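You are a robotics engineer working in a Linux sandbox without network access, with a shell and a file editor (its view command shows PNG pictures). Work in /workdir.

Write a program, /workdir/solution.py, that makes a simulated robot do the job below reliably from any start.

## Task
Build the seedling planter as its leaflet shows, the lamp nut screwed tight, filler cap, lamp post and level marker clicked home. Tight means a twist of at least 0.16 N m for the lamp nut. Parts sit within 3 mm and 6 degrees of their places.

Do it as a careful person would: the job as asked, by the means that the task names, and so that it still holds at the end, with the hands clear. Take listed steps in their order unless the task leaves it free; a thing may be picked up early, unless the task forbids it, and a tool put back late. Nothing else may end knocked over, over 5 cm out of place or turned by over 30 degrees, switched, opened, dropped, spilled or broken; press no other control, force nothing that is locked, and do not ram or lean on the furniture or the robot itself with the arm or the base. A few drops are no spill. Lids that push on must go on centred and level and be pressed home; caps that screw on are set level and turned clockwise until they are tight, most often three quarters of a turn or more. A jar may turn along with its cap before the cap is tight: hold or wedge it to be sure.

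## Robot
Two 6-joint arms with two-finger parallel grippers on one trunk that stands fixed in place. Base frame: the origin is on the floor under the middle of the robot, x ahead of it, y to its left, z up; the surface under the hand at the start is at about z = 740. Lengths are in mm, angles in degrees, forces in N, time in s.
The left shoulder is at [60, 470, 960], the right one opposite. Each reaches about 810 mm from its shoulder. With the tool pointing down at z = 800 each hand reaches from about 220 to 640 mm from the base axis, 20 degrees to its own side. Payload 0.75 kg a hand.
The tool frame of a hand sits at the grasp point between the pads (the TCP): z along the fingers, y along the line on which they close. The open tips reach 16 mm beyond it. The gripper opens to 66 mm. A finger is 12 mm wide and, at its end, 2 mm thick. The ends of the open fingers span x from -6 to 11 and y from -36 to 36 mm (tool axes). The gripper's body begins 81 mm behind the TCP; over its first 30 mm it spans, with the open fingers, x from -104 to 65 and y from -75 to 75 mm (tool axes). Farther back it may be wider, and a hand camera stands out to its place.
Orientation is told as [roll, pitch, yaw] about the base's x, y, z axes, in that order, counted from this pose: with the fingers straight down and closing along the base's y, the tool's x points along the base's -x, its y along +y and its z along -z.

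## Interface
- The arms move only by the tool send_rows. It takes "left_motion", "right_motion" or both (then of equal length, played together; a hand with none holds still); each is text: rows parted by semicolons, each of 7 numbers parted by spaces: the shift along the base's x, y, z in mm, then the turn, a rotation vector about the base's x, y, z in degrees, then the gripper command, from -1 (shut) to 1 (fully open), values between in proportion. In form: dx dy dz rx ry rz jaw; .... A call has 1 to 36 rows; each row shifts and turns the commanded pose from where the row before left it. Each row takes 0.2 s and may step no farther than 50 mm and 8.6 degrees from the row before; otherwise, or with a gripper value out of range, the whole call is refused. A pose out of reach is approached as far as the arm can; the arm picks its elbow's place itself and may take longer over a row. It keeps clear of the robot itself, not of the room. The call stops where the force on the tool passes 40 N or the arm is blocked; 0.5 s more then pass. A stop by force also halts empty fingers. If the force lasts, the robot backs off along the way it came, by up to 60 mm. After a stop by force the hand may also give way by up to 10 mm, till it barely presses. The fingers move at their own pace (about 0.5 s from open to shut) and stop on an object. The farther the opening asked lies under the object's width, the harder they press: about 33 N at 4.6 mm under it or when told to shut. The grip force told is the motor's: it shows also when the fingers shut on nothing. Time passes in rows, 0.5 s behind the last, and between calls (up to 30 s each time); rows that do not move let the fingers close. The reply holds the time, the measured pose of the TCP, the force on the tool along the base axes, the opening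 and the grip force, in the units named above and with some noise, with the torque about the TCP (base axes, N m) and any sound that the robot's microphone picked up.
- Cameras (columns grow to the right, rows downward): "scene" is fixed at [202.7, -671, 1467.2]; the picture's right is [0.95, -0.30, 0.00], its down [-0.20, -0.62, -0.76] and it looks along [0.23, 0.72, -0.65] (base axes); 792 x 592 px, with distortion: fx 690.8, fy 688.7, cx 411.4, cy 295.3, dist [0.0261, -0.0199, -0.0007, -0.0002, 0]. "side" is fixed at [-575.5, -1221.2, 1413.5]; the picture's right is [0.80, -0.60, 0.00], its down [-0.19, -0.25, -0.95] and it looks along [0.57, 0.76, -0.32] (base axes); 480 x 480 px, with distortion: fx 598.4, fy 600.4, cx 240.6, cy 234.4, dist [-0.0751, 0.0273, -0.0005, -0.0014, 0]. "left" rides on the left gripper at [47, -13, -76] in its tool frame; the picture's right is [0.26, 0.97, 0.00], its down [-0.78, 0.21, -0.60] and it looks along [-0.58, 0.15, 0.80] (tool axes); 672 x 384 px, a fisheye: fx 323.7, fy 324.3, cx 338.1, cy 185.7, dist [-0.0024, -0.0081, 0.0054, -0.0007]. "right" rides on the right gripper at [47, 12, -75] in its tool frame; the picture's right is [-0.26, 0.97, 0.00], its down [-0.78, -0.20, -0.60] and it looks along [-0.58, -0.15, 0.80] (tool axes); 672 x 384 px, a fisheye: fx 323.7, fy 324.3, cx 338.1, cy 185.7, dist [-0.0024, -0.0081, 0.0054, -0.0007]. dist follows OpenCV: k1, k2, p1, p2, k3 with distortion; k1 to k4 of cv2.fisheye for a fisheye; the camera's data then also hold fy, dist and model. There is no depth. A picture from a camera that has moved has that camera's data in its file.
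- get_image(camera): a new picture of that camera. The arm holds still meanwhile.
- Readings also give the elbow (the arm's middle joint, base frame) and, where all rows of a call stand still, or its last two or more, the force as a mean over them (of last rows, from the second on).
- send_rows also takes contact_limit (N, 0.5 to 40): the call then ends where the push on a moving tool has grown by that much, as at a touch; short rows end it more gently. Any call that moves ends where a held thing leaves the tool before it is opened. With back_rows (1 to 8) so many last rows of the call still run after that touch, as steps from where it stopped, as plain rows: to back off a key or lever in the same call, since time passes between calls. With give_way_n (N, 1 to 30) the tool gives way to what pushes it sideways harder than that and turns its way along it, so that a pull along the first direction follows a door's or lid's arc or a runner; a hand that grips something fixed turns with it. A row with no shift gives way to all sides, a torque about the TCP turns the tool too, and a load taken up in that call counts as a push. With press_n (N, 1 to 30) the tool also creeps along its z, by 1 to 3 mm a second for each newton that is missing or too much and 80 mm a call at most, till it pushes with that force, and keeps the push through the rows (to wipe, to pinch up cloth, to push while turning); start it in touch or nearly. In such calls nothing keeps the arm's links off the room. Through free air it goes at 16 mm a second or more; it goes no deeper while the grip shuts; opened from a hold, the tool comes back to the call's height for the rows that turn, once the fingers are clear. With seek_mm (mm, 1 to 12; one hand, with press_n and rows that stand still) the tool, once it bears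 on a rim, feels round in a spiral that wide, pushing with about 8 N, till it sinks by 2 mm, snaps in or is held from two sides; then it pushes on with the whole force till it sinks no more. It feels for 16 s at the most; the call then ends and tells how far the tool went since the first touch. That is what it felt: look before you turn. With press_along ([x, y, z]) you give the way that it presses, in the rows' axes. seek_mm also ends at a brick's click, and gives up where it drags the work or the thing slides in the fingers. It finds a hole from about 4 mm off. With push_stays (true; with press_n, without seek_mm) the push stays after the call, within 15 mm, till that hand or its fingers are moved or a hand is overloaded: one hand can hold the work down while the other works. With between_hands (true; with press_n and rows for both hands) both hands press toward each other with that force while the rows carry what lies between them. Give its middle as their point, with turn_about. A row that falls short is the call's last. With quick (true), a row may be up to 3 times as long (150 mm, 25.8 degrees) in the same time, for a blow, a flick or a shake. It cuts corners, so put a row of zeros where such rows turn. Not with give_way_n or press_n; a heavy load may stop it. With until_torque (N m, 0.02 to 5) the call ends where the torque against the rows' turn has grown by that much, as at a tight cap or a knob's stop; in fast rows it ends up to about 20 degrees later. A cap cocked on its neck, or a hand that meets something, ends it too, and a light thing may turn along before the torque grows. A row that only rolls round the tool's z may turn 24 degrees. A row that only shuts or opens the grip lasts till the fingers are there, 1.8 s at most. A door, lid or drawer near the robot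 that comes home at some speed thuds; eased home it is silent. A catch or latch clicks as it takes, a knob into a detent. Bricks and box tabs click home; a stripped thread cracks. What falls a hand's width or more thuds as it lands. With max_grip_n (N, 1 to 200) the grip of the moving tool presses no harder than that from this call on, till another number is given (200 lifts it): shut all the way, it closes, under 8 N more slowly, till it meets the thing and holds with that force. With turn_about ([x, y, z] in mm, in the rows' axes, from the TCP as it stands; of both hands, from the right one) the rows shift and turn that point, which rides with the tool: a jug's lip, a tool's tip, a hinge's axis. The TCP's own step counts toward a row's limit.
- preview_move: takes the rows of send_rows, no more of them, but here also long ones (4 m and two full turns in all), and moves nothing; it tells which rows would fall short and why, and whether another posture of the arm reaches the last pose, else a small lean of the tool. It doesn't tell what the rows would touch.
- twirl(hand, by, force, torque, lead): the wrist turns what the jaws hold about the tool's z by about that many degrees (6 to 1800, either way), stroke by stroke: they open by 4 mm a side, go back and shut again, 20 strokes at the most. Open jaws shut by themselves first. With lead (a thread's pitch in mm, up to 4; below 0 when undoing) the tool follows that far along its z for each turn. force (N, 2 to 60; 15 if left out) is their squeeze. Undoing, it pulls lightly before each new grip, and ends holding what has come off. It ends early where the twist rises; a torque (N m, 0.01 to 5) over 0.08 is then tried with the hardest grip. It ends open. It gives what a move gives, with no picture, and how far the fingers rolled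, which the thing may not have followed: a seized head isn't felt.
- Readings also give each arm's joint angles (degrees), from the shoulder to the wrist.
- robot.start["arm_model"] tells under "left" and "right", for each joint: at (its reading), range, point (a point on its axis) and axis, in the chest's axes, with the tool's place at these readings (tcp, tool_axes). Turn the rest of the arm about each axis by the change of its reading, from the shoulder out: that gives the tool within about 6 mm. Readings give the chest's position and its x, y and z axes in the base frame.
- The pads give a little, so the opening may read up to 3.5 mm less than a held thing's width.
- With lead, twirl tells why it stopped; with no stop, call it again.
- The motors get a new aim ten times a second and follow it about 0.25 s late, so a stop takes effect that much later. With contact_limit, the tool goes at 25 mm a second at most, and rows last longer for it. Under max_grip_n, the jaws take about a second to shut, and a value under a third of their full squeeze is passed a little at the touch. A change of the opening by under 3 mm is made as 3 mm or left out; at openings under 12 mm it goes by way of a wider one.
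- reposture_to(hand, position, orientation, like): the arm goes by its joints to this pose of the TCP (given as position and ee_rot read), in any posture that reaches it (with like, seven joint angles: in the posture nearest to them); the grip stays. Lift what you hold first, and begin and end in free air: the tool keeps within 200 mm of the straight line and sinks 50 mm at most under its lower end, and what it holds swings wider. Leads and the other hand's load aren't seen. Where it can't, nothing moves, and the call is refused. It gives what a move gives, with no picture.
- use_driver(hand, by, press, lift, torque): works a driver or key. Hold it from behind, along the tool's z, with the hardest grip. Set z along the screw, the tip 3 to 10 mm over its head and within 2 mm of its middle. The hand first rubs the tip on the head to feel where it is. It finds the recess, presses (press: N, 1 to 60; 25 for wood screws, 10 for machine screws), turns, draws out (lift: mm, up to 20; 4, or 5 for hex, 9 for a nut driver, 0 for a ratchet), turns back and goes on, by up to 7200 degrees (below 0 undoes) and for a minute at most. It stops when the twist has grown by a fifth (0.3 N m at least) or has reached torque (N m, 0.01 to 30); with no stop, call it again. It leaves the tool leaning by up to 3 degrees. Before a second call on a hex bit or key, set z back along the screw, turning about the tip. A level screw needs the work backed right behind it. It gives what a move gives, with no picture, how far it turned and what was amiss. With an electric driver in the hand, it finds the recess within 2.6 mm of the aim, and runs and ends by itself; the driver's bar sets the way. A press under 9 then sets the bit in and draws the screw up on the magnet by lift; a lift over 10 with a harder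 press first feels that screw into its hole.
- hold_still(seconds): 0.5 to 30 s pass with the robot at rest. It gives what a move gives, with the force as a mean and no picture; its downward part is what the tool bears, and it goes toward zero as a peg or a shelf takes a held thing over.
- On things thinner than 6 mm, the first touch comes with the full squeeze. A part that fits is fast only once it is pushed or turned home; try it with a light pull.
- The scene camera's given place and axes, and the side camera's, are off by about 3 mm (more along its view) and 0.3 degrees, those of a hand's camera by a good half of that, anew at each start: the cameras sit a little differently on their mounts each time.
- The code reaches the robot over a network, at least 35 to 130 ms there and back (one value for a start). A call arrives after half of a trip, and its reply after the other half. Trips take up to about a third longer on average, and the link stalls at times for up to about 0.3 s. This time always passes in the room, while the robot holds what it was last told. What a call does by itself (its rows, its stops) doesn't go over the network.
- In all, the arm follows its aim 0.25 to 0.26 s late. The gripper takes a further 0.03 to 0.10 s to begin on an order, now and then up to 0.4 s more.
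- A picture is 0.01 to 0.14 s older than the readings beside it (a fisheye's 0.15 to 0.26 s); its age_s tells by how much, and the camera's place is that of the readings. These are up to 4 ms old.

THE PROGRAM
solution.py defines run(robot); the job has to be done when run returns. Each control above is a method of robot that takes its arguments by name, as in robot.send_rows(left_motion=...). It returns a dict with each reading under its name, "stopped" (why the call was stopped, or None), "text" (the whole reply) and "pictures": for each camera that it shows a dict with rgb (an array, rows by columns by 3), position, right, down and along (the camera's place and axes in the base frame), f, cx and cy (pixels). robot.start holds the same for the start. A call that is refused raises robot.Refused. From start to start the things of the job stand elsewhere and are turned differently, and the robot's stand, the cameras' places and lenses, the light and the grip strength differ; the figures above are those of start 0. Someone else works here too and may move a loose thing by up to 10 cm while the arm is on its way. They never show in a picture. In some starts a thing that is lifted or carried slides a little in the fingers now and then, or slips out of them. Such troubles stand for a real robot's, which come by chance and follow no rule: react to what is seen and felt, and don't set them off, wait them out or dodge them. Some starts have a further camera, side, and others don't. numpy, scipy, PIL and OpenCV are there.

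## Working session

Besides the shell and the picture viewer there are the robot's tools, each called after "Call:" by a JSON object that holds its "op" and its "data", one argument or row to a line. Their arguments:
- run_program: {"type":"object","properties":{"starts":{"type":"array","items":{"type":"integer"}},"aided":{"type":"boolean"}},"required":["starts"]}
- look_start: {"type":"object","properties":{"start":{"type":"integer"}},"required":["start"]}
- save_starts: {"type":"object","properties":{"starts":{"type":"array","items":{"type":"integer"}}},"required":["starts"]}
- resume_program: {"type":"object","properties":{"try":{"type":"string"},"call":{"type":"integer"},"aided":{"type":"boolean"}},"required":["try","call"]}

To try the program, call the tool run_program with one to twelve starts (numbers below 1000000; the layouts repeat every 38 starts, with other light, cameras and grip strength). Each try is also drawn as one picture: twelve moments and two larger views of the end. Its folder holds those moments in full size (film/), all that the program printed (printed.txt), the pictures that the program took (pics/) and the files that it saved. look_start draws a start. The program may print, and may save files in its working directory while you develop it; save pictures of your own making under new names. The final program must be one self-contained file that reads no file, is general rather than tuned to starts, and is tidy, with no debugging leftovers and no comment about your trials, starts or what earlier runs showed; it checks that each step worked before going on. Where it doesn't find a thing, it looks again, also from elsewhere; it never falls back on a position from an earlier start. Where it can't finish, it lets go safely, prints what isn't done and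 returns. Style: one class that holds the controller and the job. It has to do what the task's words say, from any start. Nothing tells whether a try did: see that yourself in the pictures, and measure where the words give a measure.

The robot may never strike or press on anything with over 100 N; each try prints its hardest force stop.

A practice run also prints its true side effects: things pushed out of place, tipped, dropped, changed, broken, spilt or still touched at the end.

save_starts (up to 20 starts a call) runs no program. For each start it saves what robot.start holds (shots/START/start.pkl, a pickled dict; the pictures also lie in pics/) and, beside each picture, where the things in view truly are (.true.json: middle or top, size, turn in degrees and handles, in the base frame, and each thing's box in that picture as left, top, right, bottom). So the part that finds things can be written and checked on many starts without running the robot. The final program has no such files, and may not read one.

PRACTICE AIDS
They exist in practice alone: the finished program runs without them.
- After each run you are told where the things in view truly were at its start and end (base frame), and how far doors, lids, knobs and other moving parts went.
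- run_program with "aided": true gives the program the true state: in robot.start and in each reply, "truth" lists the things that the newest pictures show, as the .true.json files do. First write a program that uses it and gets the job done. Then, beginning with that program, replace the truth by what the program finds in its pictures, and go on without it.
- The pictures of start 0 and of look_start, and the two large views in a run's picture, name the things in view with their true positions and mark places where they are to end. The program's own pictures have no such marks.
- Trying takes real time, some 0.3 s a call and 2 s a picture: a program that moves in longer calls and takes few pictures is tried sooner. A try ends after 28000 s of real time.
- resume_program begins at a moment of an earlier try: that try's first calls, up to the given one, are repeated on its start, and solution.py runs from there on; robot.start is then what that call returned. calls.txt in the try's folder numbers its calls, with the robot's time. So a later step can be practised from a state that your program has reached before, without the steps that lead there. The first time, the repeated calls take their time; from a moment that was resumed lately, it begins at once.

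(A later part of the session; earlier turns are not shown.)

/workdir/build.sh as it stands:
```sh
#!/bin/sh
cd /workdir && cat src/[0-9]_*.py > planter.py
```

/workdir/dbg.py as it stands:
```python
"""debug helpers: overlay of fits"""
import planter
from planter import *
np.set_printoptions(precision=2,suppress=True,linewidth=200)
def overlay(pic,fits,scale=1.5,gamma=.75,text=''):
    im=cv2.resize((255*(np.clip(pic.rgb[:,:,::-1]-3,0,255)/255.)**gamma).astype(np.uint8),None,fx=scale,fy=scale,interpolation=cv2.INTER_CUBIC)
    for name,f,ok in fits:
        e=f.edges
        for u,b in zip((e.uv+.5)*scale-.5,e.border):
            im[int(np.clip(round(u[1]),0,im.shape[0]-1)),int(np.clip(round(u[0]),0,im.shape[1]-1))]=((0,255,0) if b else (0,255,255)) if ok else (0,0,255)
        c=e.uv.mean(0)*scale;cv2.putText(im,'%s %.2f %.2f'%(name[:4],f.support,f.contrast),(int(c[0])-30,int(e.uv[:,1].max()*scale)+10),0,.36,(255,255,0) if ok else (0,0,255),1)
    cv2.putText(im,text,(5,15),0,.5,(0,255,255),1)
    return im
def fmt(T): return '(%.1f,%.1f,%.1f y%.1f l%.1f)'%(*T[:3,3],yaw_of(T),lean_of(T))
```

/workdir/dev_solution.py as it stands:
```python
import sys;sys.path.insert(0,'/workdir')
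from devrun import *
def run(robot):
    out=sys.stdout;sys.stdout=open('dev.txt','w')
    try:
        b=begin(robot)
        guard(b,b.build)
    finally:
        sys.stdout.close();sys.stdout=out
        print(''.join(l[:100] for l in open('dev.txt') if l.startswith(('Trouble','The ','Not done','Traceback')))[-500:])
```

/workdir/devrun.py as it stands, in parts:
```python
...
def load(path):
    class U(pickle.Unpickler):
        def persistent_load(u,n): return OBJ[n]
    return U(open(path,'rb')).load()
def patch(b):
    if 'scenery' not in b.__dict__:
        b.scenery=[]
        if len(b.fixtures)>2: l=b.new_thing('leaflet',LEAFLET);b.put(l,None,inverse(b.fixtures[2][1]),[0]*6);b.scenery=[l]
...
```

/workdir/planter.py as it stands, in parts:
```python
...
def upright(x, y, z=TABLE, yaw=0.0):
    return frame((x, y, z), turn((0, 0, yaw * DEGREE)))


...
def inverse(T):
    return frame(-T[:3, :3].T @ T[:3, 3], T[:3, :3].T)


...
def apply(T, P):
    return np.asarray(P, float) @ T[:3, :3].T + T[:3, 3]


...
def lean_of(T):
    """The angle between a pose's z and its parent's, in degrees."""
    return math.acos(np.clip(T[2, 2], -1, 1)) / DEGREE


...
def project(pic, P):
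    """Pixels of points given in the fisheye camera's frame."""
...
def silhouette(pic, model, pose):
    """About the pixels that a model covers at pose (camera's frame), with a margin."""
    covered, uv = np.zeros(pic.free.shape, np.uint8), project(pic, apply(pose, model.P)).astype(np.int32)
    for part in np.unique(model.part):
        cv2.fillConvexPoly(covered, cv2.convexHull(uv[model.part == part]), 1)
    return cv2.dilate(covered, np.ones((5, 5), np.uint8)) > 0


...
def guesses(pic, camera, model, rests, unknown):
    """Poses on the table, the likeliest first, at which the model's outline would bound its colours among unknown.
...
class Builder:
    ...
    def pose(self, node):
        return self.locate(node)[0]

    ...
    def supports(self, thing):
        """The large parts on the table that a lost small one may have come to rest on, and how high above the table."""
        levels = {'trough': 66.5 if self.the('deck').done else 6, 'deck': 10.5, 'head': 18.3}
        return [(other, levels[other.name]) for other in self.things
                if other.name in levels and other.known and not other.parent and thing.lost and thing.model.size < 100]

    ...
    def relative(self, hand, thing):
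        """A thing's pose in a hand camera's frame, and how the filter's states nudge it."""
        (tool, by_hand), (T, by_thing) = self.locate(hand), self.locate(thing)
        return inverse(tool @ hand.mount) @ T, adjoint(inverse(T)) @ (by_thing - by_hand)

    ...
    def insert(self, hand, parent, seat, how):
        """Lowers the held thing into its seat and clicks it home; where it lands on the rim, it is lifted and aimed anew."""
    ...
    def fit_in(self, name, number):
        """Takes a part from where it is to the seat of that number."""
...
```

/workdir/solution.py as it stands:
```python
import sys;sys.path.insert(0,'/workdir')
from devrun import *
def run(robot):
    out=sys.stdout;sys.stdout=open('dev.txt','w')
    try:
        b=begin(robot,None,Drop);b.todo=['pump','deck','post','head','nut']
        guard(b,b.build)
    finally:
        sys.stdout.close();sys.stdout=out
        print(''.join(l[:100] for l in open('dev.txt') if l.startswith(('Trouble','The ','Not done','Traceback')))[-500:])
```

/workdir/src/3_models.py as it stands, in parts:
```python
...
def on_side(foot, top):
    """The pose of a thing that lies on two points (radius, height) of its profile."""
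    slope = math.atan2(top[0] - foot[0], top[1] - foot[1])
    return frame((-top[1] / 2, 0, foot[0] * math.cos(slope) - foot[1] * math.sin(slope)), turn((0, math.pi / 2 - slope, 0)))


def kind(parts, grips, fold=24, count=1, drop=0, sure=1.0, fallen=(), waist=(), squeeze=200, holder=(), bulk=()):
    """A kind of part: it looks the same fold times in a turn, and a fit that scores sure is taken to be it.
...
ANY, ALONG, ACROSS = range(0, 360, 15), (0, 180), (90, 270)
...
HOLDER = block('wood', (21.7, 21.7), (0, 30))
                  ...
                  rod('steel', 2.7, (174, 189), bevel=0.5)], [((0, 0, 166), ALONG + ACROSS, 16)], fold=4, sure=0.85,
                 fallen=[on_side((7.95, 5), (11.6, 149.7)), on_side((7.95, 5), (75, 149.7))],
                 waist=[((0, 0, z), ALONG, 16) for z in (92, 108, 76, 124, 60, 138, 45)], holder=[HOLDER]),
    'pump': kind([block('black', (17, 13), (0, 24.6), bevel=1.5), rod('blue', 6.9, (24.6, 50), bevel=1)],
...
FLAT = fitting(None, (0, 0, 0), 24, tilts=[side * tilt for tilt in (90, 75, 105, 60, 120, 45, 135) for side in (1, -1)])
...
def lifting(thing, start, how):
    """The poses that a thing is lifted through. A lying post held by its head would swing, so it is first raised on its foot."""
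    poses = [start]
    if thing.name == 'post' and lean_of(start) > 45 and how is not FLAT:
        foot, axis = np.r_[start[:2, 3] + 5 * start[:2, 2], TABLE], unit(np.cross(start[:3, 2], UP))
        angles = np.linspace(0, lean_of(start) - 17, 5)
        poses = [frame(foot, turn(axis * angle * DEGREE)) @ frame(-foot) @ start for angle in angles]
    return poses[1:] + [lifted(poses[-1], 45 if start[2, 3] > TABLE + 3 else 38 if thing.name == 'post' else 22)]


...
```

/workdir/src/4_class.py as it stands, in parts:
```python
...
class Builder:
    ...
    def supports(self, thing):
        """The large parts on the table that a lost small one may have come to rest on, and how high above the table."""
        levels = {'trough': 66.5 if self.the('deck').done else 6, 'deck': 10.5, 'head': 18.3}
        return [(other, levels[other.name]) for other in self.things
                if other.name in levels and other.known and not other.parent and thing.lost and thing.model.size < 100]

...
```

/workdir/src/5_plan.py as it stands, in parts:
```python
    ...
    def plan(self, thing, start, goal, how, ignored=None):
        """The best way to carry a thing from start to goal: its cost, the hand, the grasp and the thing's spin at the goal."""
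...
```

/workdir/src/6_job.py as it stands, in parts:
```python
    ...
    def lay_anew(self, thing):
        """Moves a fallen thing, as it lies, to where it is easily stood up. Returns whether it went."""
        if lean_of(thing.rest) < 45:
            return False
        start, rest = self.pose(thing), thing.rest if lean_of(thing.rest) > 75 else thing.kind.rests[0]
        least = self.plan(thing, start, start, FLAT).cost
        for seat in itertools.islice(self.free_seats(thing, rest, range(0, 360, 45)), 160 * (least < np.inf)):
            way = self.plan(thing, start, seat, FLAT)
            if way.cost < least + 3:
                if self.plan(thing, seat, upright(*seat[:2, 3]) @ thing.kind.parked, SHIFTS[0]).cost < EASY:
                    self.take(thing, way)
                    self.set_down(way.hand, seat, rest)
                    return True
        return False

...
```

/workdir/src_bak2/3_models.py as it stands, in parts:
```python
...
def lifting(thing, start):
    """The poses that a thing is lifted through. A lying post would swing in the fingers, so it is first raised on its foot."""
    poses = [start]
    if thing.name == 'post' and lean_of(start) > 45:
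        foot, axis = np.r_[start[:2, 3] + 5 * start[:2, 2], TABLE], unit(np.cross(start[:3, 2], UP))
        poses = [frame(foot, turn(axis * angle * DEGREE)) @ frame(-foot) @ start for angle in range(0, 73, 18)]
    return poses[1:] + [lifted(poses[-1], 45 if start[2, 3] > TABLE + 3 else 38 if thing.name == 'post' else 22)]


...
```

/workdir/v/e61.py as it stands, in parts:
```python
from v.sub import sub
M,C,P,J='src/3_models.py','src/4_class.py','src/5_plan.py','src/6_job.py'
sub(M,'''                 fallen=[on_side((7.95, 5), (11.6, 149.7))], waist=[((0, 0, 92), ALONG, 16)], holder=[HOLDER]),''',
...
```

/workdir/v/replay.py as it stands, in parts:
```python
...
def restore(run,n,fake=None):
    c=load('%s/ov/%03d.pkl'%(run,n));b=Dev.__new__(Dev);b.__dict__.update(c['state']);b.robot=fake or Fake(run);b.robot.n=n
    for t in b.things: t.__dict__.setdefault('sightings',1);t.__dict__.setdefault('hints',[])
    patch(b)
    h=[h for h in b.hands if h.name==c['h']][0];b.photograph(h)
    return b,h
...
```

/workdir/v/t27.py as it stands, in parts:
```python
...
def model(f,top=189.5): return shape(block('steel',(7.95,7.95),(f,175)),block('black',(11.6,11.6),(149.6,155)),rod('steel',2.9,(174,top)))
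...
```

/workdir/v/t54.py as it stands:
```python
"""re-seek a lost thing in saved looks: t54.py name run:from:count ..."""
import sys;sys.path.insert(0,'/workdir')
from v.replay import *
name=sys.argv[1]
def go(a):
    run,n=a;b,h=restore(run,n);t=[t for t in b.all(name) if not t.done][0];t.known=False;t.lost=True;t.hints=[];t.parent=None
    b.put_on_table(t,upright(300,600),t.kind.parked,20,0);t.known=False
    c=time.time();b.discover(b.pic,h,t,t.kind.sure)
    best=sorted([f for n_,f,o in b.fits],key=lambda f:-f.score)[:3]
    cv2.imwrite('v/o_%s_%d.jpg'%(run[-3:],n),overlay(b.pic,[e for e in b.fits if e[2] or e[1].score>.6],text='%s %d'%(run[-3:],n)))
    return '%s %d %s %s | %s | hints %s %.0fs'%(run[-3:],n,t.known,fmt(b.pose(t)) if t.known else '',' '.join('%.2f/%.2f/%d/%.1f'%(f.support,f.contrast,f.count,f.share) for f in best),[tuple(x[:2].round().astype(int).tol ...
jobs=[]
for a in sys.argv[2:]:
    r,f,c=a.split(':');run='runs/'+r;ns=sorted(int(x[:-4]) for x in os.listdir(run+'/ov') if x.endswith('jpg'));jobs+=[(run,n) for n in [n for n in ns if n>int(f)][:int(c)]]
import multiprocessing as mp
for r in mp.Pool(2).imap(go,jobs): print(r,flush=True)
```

View /workdir/v/a.png

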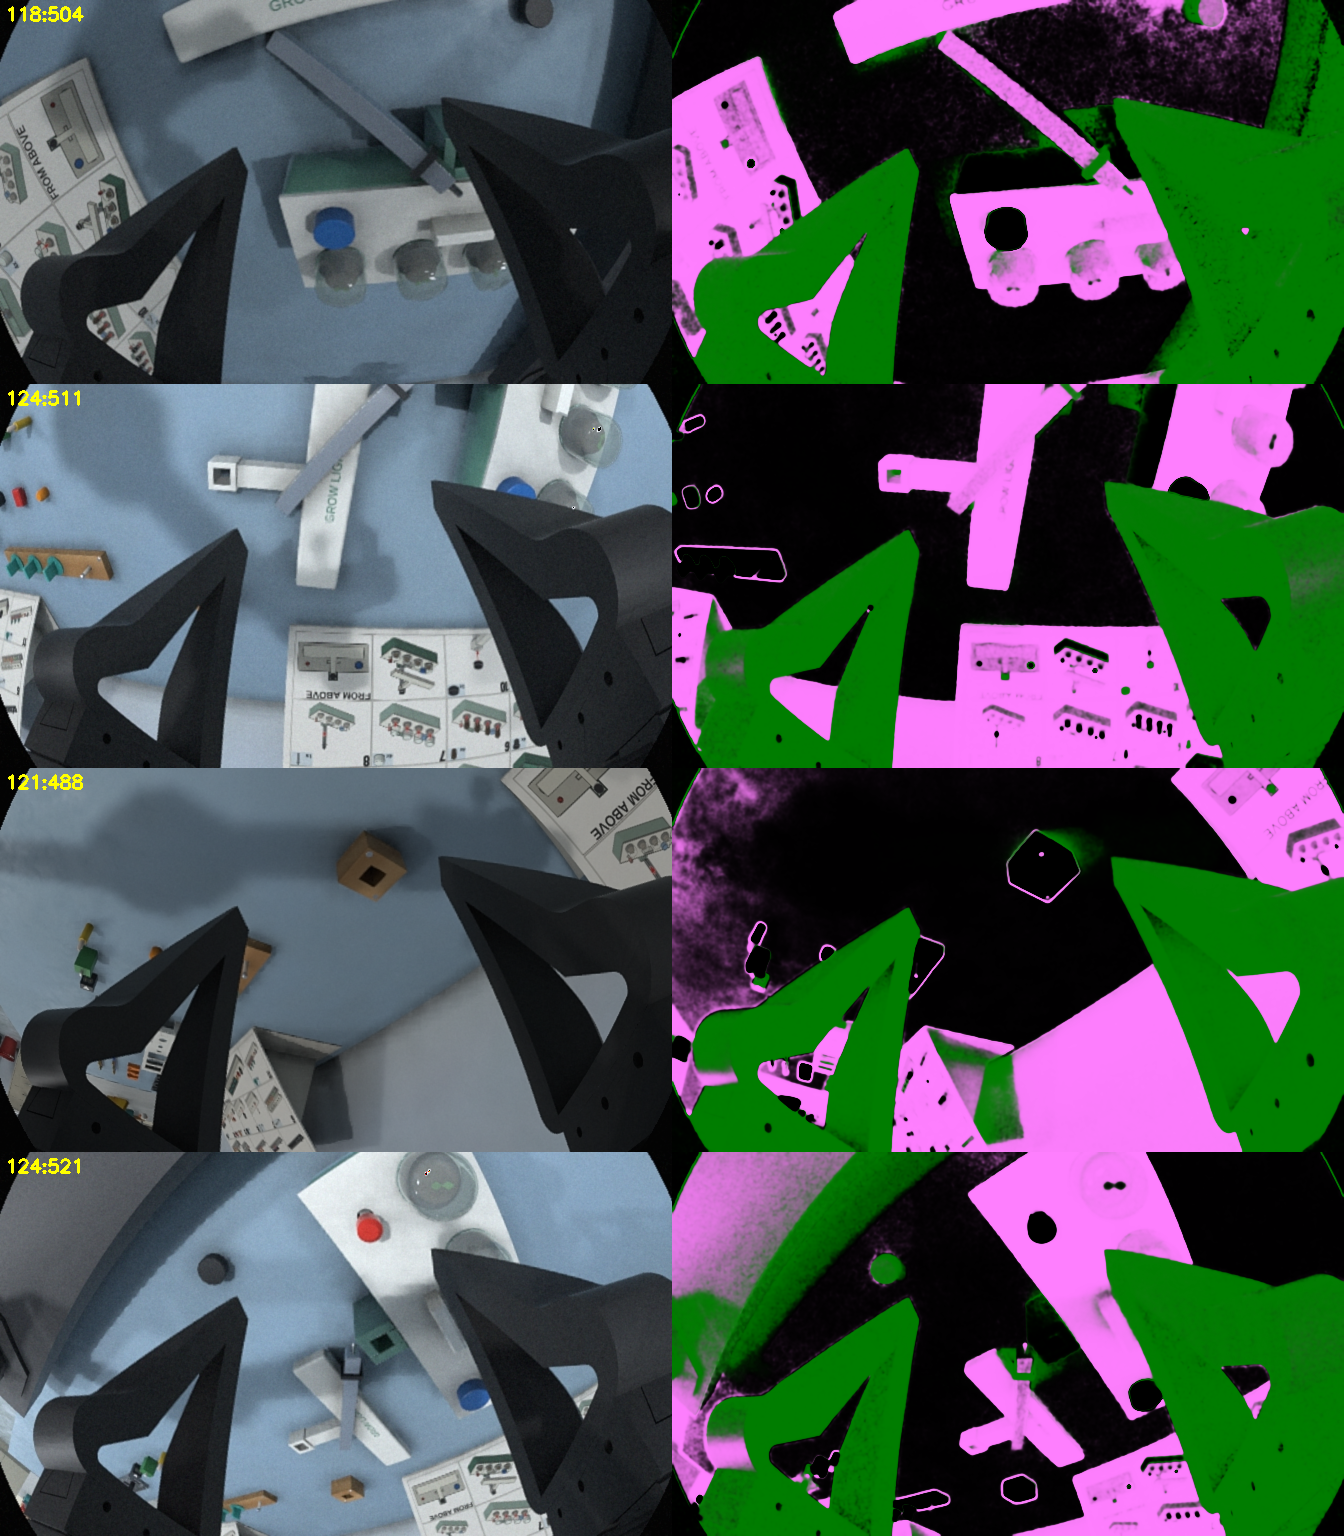

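```bash
cd /workdir; sed -n '/^def develop/,/^def visible_edges/p' src/2_eye.py; sed -n '/^def find_edges/,/^def guesses/p' src/2_eye.py | head -60
```

```text
def develop(pic, table):
    """Adds the picture's colours, balanced on the table top, and each pixel's chance of being each colour."""
    rgb = pic.rgb / np.float32(np.exp(np.linalg.solve(TO_TINT, table)))
    pic.linear = cv2.GaussianBlur(rgb, (0, 0), 0.7) @ TO_TINT.T
    tint = cv2.split(np.log(cv2.GaussianBlur(rgb, (0, 0), 1.1)) @ TO_TINT.T)
    odds = np.zeros((len(COLOURS), *pic.free.shape), np.float32)
    for i in range(STEEL):
        miss = sum(((layer - float(m)) / float(s)) ** 2 for layer, m, s in zip(tint, TINTS[i], SPREADS[i]))
        odds[i] = 1 / float(SPREADS[i].prod()) / np.square(np.square(1 + miss / 10) * (1 + miss / 10))
    pic.chance = odds / (odds.sum(0) + 0.5)
    pic.chance[STEEL] = pic.chance[COLOURS.index('white')] + pic.chance[COLOURS.index('clear')]


def visible_edges(pic, model, pose, others=()):
def find_edges(pic, edges, reach):
    """How far along its normal each edge truly lies (pixels), and how clear it is (0 to 1)."""
    steps = np.arange(-reach - 1.5, reach + 1.6, 0.5)
    side = np.c_[-edges.normal[:, 1], edges.normal[:, 0]][:, None]
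    spots = edges.uv[:, None] + steps[:, None] * edges.normal[:, None]
    line = sum(cv2.remap(pic.linear, (spots + k * side).astype(np.float32), None, cv2.INTER_LINEAR,
                         borderMode=cv2.BORDER_REPLICATE) for k in (-1.2, 0, 1.2)) / 3
    drop = line[:, :-4] - line[:, 4:]
    light = np.exp(TINTS[:, :1])
    colours = np.c_[light, light * TINTS[:, 1:]]
    key = unit((colours[edges.inner] - colours[edges.outer]) * [0.12, 0.6, 1]) * [0.3, 0.8, 1]
    plain = ~edges.border | (edges.inner == STEEL)
    # Among other parts the shade washes colours out, so there the step in brightness counts by itself too.
    shaded = 0.2 * drop[..., 0] * np.sign(key[:, :1]) * (edges.outer[:, None] > 0)
    strength = np.where(plain[:, None], 0.25 * abs(drop[..., 0]), np.maximum((drop * key[:, None]).sum(2), shaded))
    a, b, c = strength[:, :-2], strength[:, 1:-1], strength[:, 2:]
    score = ((b >= a) & (b > c)) * np.clip(b, 0, 0.06) * np.exp(-0.5 * (steps[3:-3] / (0.6 * reach)) ** 2)
    rows, best = np.arange(len(score)), score.argmax(1)
    a, b, c = a[rows, best], b[rows, best], c[rows, best]
    offset = steps[3:-3][best] + 0.25 * np.clip((a - c) / (a - 2 * b + c - 1e-9), -1, 1)
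    return offset, (score[rows, best] > 0) * np.clip((b - 0.008) / 0.04, 0, 1) * np.where(plain, 0.5, 1)


def contrast(pic, edges, chosen, shifts, depth):
    """For each shift (pixels): how well the chosen edges part their own colour from the rest, from -1 to 1."""
    i = np.flatnonzero(chosen & (edges.inner != STEEL))
    i = i[::len(i) // 90 + 1]
    inside, outside = (pixels(pic, edges.uv[i] + shifts[:, None] + k * depth * edges.normal[i]) for k in (-1, 1))
    step = pic.chance[(edges.inner[i], *inside)] - pic.chance[(edges.inner[i], *outside)]
    return (step * pic.free[inside] * pic.free[outside]).sum(1) / max(len(i), 1)


def fit(pic, model, pose, spread, others, farthest):
    """Fits a model to the picture from pose (camera's frame), whose nudge has the covariance spread, within farthest pixels.

    Gives the pose found, what the picture alone tells about a nudge of it, and how well it fits; None if out of view.
    """
    edges = visible_edges(pic, model, pose, others)
    if edges.border.sum() < 10:
        return None
    doubt = min(3 * np.sqrt(((edges.moves @ spread) * edges.moves).sum(1).max()), farthest)
    move = np.zeros(6)
    if doubt > 4:
        steps = np.linspace(-1, 1, 2 * int(min(doubt, 18)) + 1) * min(doubt, 70)
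        shifts = np.stack(np.meshgrid(steps, steps), -1).reshape(-1, 2)
        score = contrast(pic, edges, edges.border, shifts, 1 + steps[1] - steps[0]) - 0.15 * (norm(shifts) / doubt) ** 2
        weighted = edges.moves.T * 5 / len(edges.P)
        move = spread @ np.linalg.solve(np.eye(6) + weighted @ edges.moves @ spread,
                                        weighted @ edges.normal @ shifts[score.argmax()])
    first = min(doubt, 4 + 40 * model.size / norm(apply(pose, model.middle)), 14)
    for k, reach in enumerate([r for r in (14, 10, 7, 5) if r <= first] + [4, 3, 2, 2]):
        found = pose @ nudge(move)
        if doubt > 4 and (k == 0 or reach == 3):
            edges = visible_edges(pic, model, found, others)
            if edges.border.sum() < 10:
                return None
        offset, clear = find_edges(pic, placed(pic, found, edges), reach)
        weight = clear / (1 + (3 * offset / reach) ** 2) ** 2 / max(0.5, reach / 3) ** 2
        # The last column lets the whole outline swell, as blur and errors of the model make it seem to.
        swell = edges.outline * (0.25 + 0.1 * norm(edges.moves[:, :3]))
```

```bash
cd /workdir; cat > v/t56.py <<'E'
import sys;sys.path.insert(0,'/workdir')
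from v.replay import *
ims=[]
for a in sys.argv[1:]:
    r,n=a.split(':');b,h=restore('runs/045_start'+r,int(n));p=b.pic;t=b.the('post')
    unk=p.free.copy()
    for o in b.things+b.scenery:
        if o.known and o is not t: unk&=~silhouette(p,o.model,b.relative(h,o)[0])
    im=(p.rgb[:,:,::-1]*(0.4+0.6*unk[...,None])).astype(np.uint8).copy()
    cam=b.pose(h)@h.mount
    for rest,col in zip(t.kind.rests[:2],((0,0,255),(0,255,0))):
        G=guesses(p,cam,t.kind.model,[upright(0,0,TABLE,y)@rest for y in range(0,360,6)],unk);print([fmt(g) for g in G])
        for g in G:
            u=project(p,apply(inverse(cam)@g,[[0,0,5],[0,0,189]])).astype(int);cv2.line(im,tuple(u[0]),tuple(u[1]),col,1);cv2.circle(im,tuple(u[1]),3,col)
    ims.append(im)
cv2.imwrite('v/a.png',np.vstack([np.hstack(ims[i:i+2]) for i in range(0,len(ims),2)]))
E
python v/t56.py 118:504 118:506 121:481 115:511
```

```text
[]
[]
[]
[]
[]
[]
['(580.0,-139.5,747.8 y150.0 l88.6)', '(428.1,-49.5,747.8 y-30.0 l88.6)']
['(437.4,-51.8,745.1 y-42.0 l65.1)', '(576.6,-139.6,745.1 y156.0 l65.1)']
```

View /workdir/v/a.png

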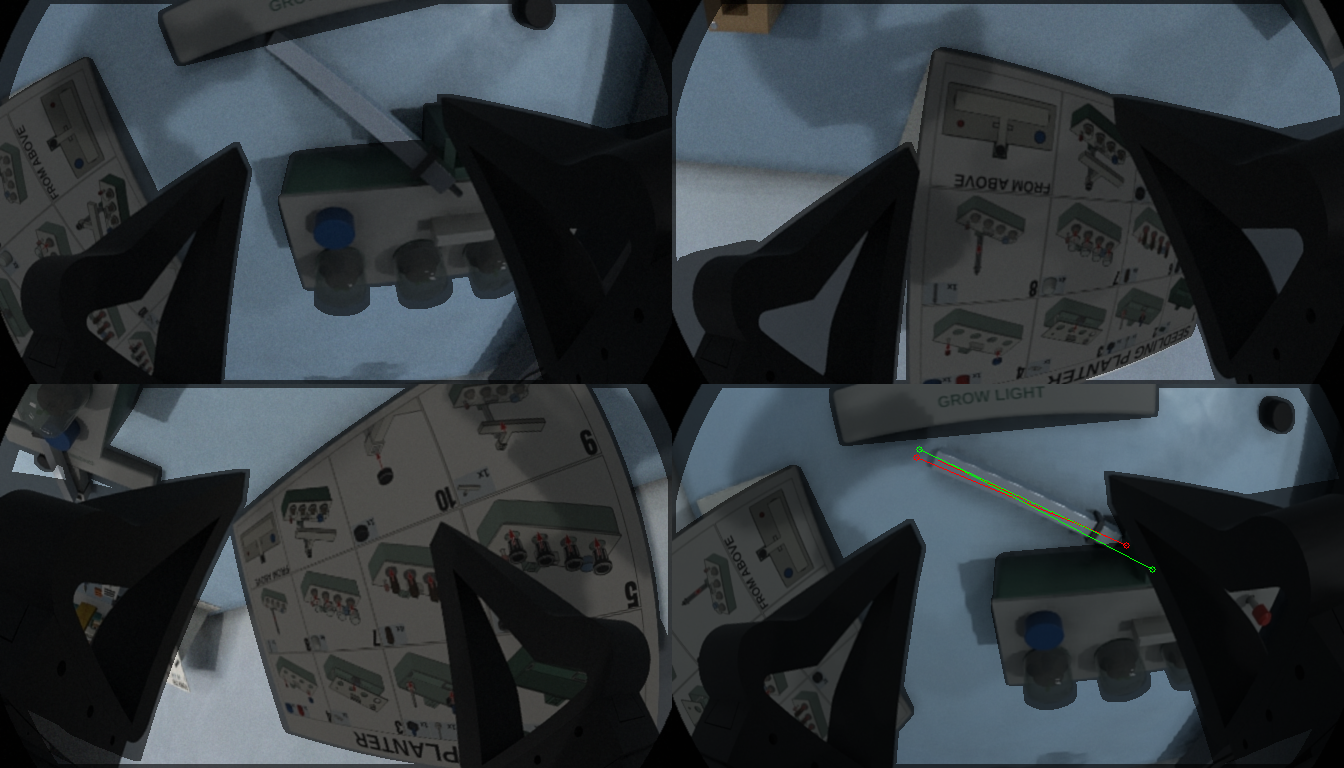

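```bash
cd /workdir; cat > v/e62.py <<'E'
from v.sub import sub
M,C,P,J='src/3_models.py','src/4_class.py','src/5_plan.py','src/6_job.py'
sub(M,'''                 fallen=[on_side((7.95, 5), (11.6, 149.7)), on_side((7.95, 5), (75, 149.7))],
                 waist=[((0, 0, z), ALONG, 16) for z in (92, 108, 76, 124, 60, 138, 45)], holder=[HOLDER]),''',
'''                 fallen=[on_side((7.95, 5), (11.6, 149.7))], holder=[HOLDER],
                 waist=[((0, 0, z), ALONG, 16) for z in (92, 108, 76, 124, 60, 138, 45)]),''')
sub(M,'''for angle in angles]''','''for angle in range(0, 73, 18)]''')
sub(M,'''        angles = np.linspace(0, lean_of(start) - 17, 5)
''','')
sub(J,'''        if lean_of(thing.rest) < 45:
            return False
        start, rest = self.pose(thing), thing.rest if lean_of(thing.rest) > 75 else thing.kind.rests[0]
        least = self.plan(thing, start, start, FLAT).cost
        for seat in''','''        start, rest = self.pose(thing), thing.rest
        least = self.plan(thing, start, start, FLAT).cost if lean_of(rest) > 45 else np.inf
        for seat in''')
sub(C,"thing.lost and thing.model.size < 100]","thing.lost and thing.model.size < 60]")
E
PYTHONPATH=. python v/e62.py && ./build.sh; A=""; for k in 115 116 117 118 119 120 121 122 123 124; do n=$(grep -m1 "PICK post" runs/045_start$k/dev.txt | cut -d' ' -f1 | tr -d '#'); A="$A 045_start$k:$n:1 045_start$k:21:3"; done;  OMP_NUM_THREADS=1 python v/t54.py post $A | cut -c1-150
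```

```text
115 500 True (676.9,-298.6,740.0 y0.9 l0.0) | 0.64/0.79/106/1.0 0.72/0.79/117/1.0 0.70/0.80/107/1.0 | hints [] 1s
115 22 False  | 0.35/0.33/133/1.0 0.23/0.34/132/1.0 0.38/0.02/102/0.8 | hints [] 1s
115 24 False  | 0.49/0.08/105/0.9 0.39/0.16/61/0.4 0.47/-0.12/124/1.0 | hints [] 1s
115 26 False  | 0.33/0.00/117/0.9 0.33/-0.00/120/0.9 0.31/0.02/120/1.0 | hints [] 1s
116 479 True (688.7,-292.8,740.1 y1.4 l0.0) | 0.65/0.75/107/1.0 0.69/0.74/106/1.0 0.65/0.75/105/1.0 | hints [] 1s
116 22 False  | 0.41/0.27/132/1.0 0.38/0.49/75/0.6 0.29/0.45/133/1.0 | hints [(506, 256), (509, 254)] 1s
116 24 False  | 0.52/-0.00/76/0.5 0.49/-0.00/77/0.5 0.47/0.02/108/0.9 | hints [] 1s
116 26 False  | 0.24/0.14/127/1.0 0.29/0.04/125/1.0 0.09/0.41/87/0.7 | hints [] 1s
117 437 True (696.3,-293.6,745.3 y0.2 l4.3) | 0.91/0.72/78/1.0 0.85/0.76/81/1.0 0.80/0.74/83/1.0 | hints [] 1s
117 22 False  | 0.41/0.25/84/0.6 0.41/0.21/85/0.6 0.33/0.24/133/1.0 | hints [] 1s
117 24 False  | 0.54/0.00/83/0.6 0.51/0.00/83/0.6 0.46/-0.09/125/1.0 | hints [] 1s
117 26 False  | 0.31/-0.00/133/1.0 0.29/0.02/119/1.0 0.17/0.25/87/0.6 | hints [] 1s
118 494 True (690.7,-306.0,740.0 y-0.1 l0.0) | 0.57/0.74/104/1.0 0.59/0.74/101/1.0 0.58/0.73/102/1.0 | hints [] 1s
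118 22 False  | 0.48/0.12/126/1.0 0.42/0.13/128/1.0 0.33/0.21/133/1.0 | hints [] 1s
118 24 False  | 0.63/0.00/67/0.5 0.45/0.08/43/0.3 0.55/0.05/47/0.3 | hints [(738, 157), (749, 113)] 1s
118 26 False  | 0.25/0.35/92/0.6 0.40/0.00/63/0.4 0.40/0.00/63/0.4 | hints [] 1s
119 492 True (685.7,-296.6,740.0 y90.8 l0.0) | 0.63/0.76/104/1.0 0.67/0.76/102/1.0 0.59/0.80/103/1.0 | hints [] 1s
119 22 False  | 0.36/0.33/133/1.0 0.43/0.09/89/0.7 0.42/0.05/89/0.7 | hints [] 1s
119 24 False  | 0.67/0.00/36/0.2 0.64/0.00/36/0.2 0.53/0.00/103/0.8 | hints [(734, 270), (734, 273)] 1s
119 26 False  | 0.21/0.52/86/0.6 0.41/0.00/63/0.4 0.41/0.00/64/0.4 | hints [] 1s
120 493 True (682.0,-294.1,740.0 y0.7 l0.0) | 0.63/0.78/107/1.0 0.62/0.77/102/1.0 0.61/0.78/104/1.0 | hints [] 1s
120 22 False  | 0.39/0.18/96/0.7 0.26/0.44/69/0.6 0.25/0.43/70/0.6 | hints [] 1s
120 24 False  | 0.48/0.37/73/0.5 0.30/0.45/73/0.5 0.39/0.21/87/0.7 | hints [(745, 180)] 1s
120 26 False  | 0.24/0.01/118/1.0 0.24/0.01/118/1.0 0.20/0.07/106/0.8 | hints [] 1s
121 466 True (690.9,-286.6,740.0 y91.4 l0.0) | 0.62/0.77/107/1.0 0.67/0.76/105/1.0 0.65/0.76/104/1.0 | hints [] 1s
121 22 False  | 0.54/0.01/69/0.5 0.56/0.01/72/0.5 0.34/0.15/76/0.6 | hints [(729, 61)] 1s
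121 24 False  | 0.26/0.02/133/1.0 0.25/0.00/101/0.8 0.23/0.02/133/1.0 | hints [] 1s
121 26 False  | 0.27/0.41/73/0.5 0.31/0.33/75/0.5 0.26/0.41/75/0.5 | hints [] 1s
122 527 True (691.0,-290.8,740.0 y0.1 l0.0) | 0.58/0.75/105/1.0 0.64/0.75/100/1.0 0.59/0.73/102/1.0 | hints [] 1s
122 22 False  | 0.53/0.03/67/0.4 0.56/0.02/66/0.4 0.43/0.03/81/0.6 | hints [(736, 77)] 1s
122 24 False  | 0.31/0.01/116/0.9 0.30/0.00/125/1.0 0.30/0.00/126/1.0 | hints [] 1s
122 26 False  | 0.08/0.17/126/1.0 0.03/0.16/119/1.0 | hints [] 1s
123 555 True (680.1,-310.3,740.0 y89.2 l0.0) | 0.58/0.74/106/1.0 0.54/0.78/107/1.0 0.62/0.75/103/1.0 | hints [] 1s
123 22 False  | 0.33/0.26/132/1.0 0.26/0.25/133/1.0 0.32/0.09/106/0.8 | hints [] 1s
123 24 False  | 0.20/0.13/98/0.8 0.18/0.15/112/0.9 | hints [] 0s
123 26 False  | 0.41/0.08/98/0.8 0.43/0.00/63/0.4 0.36/0.08/100/0.8 | hints [] 1s
124 499 True (694.2,-286.8,740.0 y1.0 l0.0) | 0.60/0.78/105/1.0 0.66/0.77/103/1.0 0.65/0.78/103/1.0 | hints [] 1s
124 22 False  | 0.41/0.33/132/1.0 0.32/0.30/133/1.0 0.22/0.28/127/1.0 | hints [(746, 172)] 1s
124 24 False  | 0.32/0.69/74/0.5 0.43/0.33/80/0.5 0.45/-0.05/102/0.8 | hints [(744, 168), (742, 164)] 1s
124 26 False  | 0.05/0.18/105/0.9 0.04/0.08/116/1.0 | hints [] 0s
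```

```bash
cd /workdir; cat > v/t57.py <<'E'
"""dry continuation from a checkpoint: t57.py run ck nsteps"""
import sys;sys.path.insert(0,'/workdir')
from v.dry import *
import devrun,glob
def go(a):
    f=sorted(glob.glob('runs/%s/ck_*.pkl'%a))[-1];c=devrun.load(f);b=Dry.__new__(Dry);b.__dict__.update(c['state']);devrun.patch(b)
    b.v=True;b.t=b.pics=0;b.notes=[]
    try: b.fit_in('post',0);print(a,'ok')
    except Trouble as e: print(a,e)
for a in sys.argv[1:]: go(a)
E
OMP_NUM_THREADS=1 python v/t57.py 045_start120 045_start122 045_start123 045_start125
```

```text
PICK post (476.1,-115.4,745.6 y129.6 l88.6) right cost 6.1 tilt -105 [ 41.  54. -27.  14.  70.  46.]
   drop (322.0,-185.2,747.8 y-90.0 l88.6) [ 48.  31.  21. -15.  49. -35.]
PICK post (322.0,-185.2,747.8 y-90.0 l88.6) right cost 5.0 tilt -52 [  -0.   24.   50.   68.   38. -157.]
   drop (395.4,-63.4,766.0 y-177.7 l0.1) [ 68.  24.   7. -64.  52. -80.]
045_start120 ok
PICK post (485.3,-117.7,747.8 y179.4 l88.6) right cost 4.9 tilt 60 [ 62.  35.  18. -51.  33. -81.]
   drop (229.1,-87.1,747.8 y-45.0 l88.6) [35. 33. 21. 38. 47. 45.]
PICK post (229.1,-87.1,747.8 y-45.0 l88.6) right cost 3.8 tilt -38 [  21.   43.   12.   48.   68. -151.]
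   drop (390.9,-62.4,766.0 y-179.3 l0.1) [  65.   23.    0.  -43.   55. -100.]
045_start122 ok
045_start123 no way to carry the post
045_start125 no way to carry the post
```

```bash
cd /workdir; OMP_NUM_THREADS=1 timeout 400 python v/dry.py 0 3 20 30; cp dev_solution.py solution.py
```

```text
0 t=893 pics=136 cpu=29 floL0/0P capL0/0P marR0/10P pumL0/-10P floL0/-10P capL0/-10P capL1/-20 potL1/20 pluL1/-30 domR1/-20 domR2/-30 posR2/-38
3 t=831 pics=129 cpu=25 pumL2/20P floL0/0P capR0/-10P marR0/10P pumL2/-20 capR1/-20 potL4/-45 domR1/-20 posR1/-30P domR3/-38
20 t=820 pics=126 cpu=26 pumL0/0P floR0/10P capR0/-10P marR0/0P capR1/-20 potL1/20 pluL1/-20 domR1/-20 domR6/-45 posR2/-38
30 t=816 pics=129 cpu=24 pumL0/0P floL0/0P capL0/0P marR0/0P capL1/-20 potL6/-48P pluL1/-30 domR1/-20 domR2/-30 posR2/-38
```

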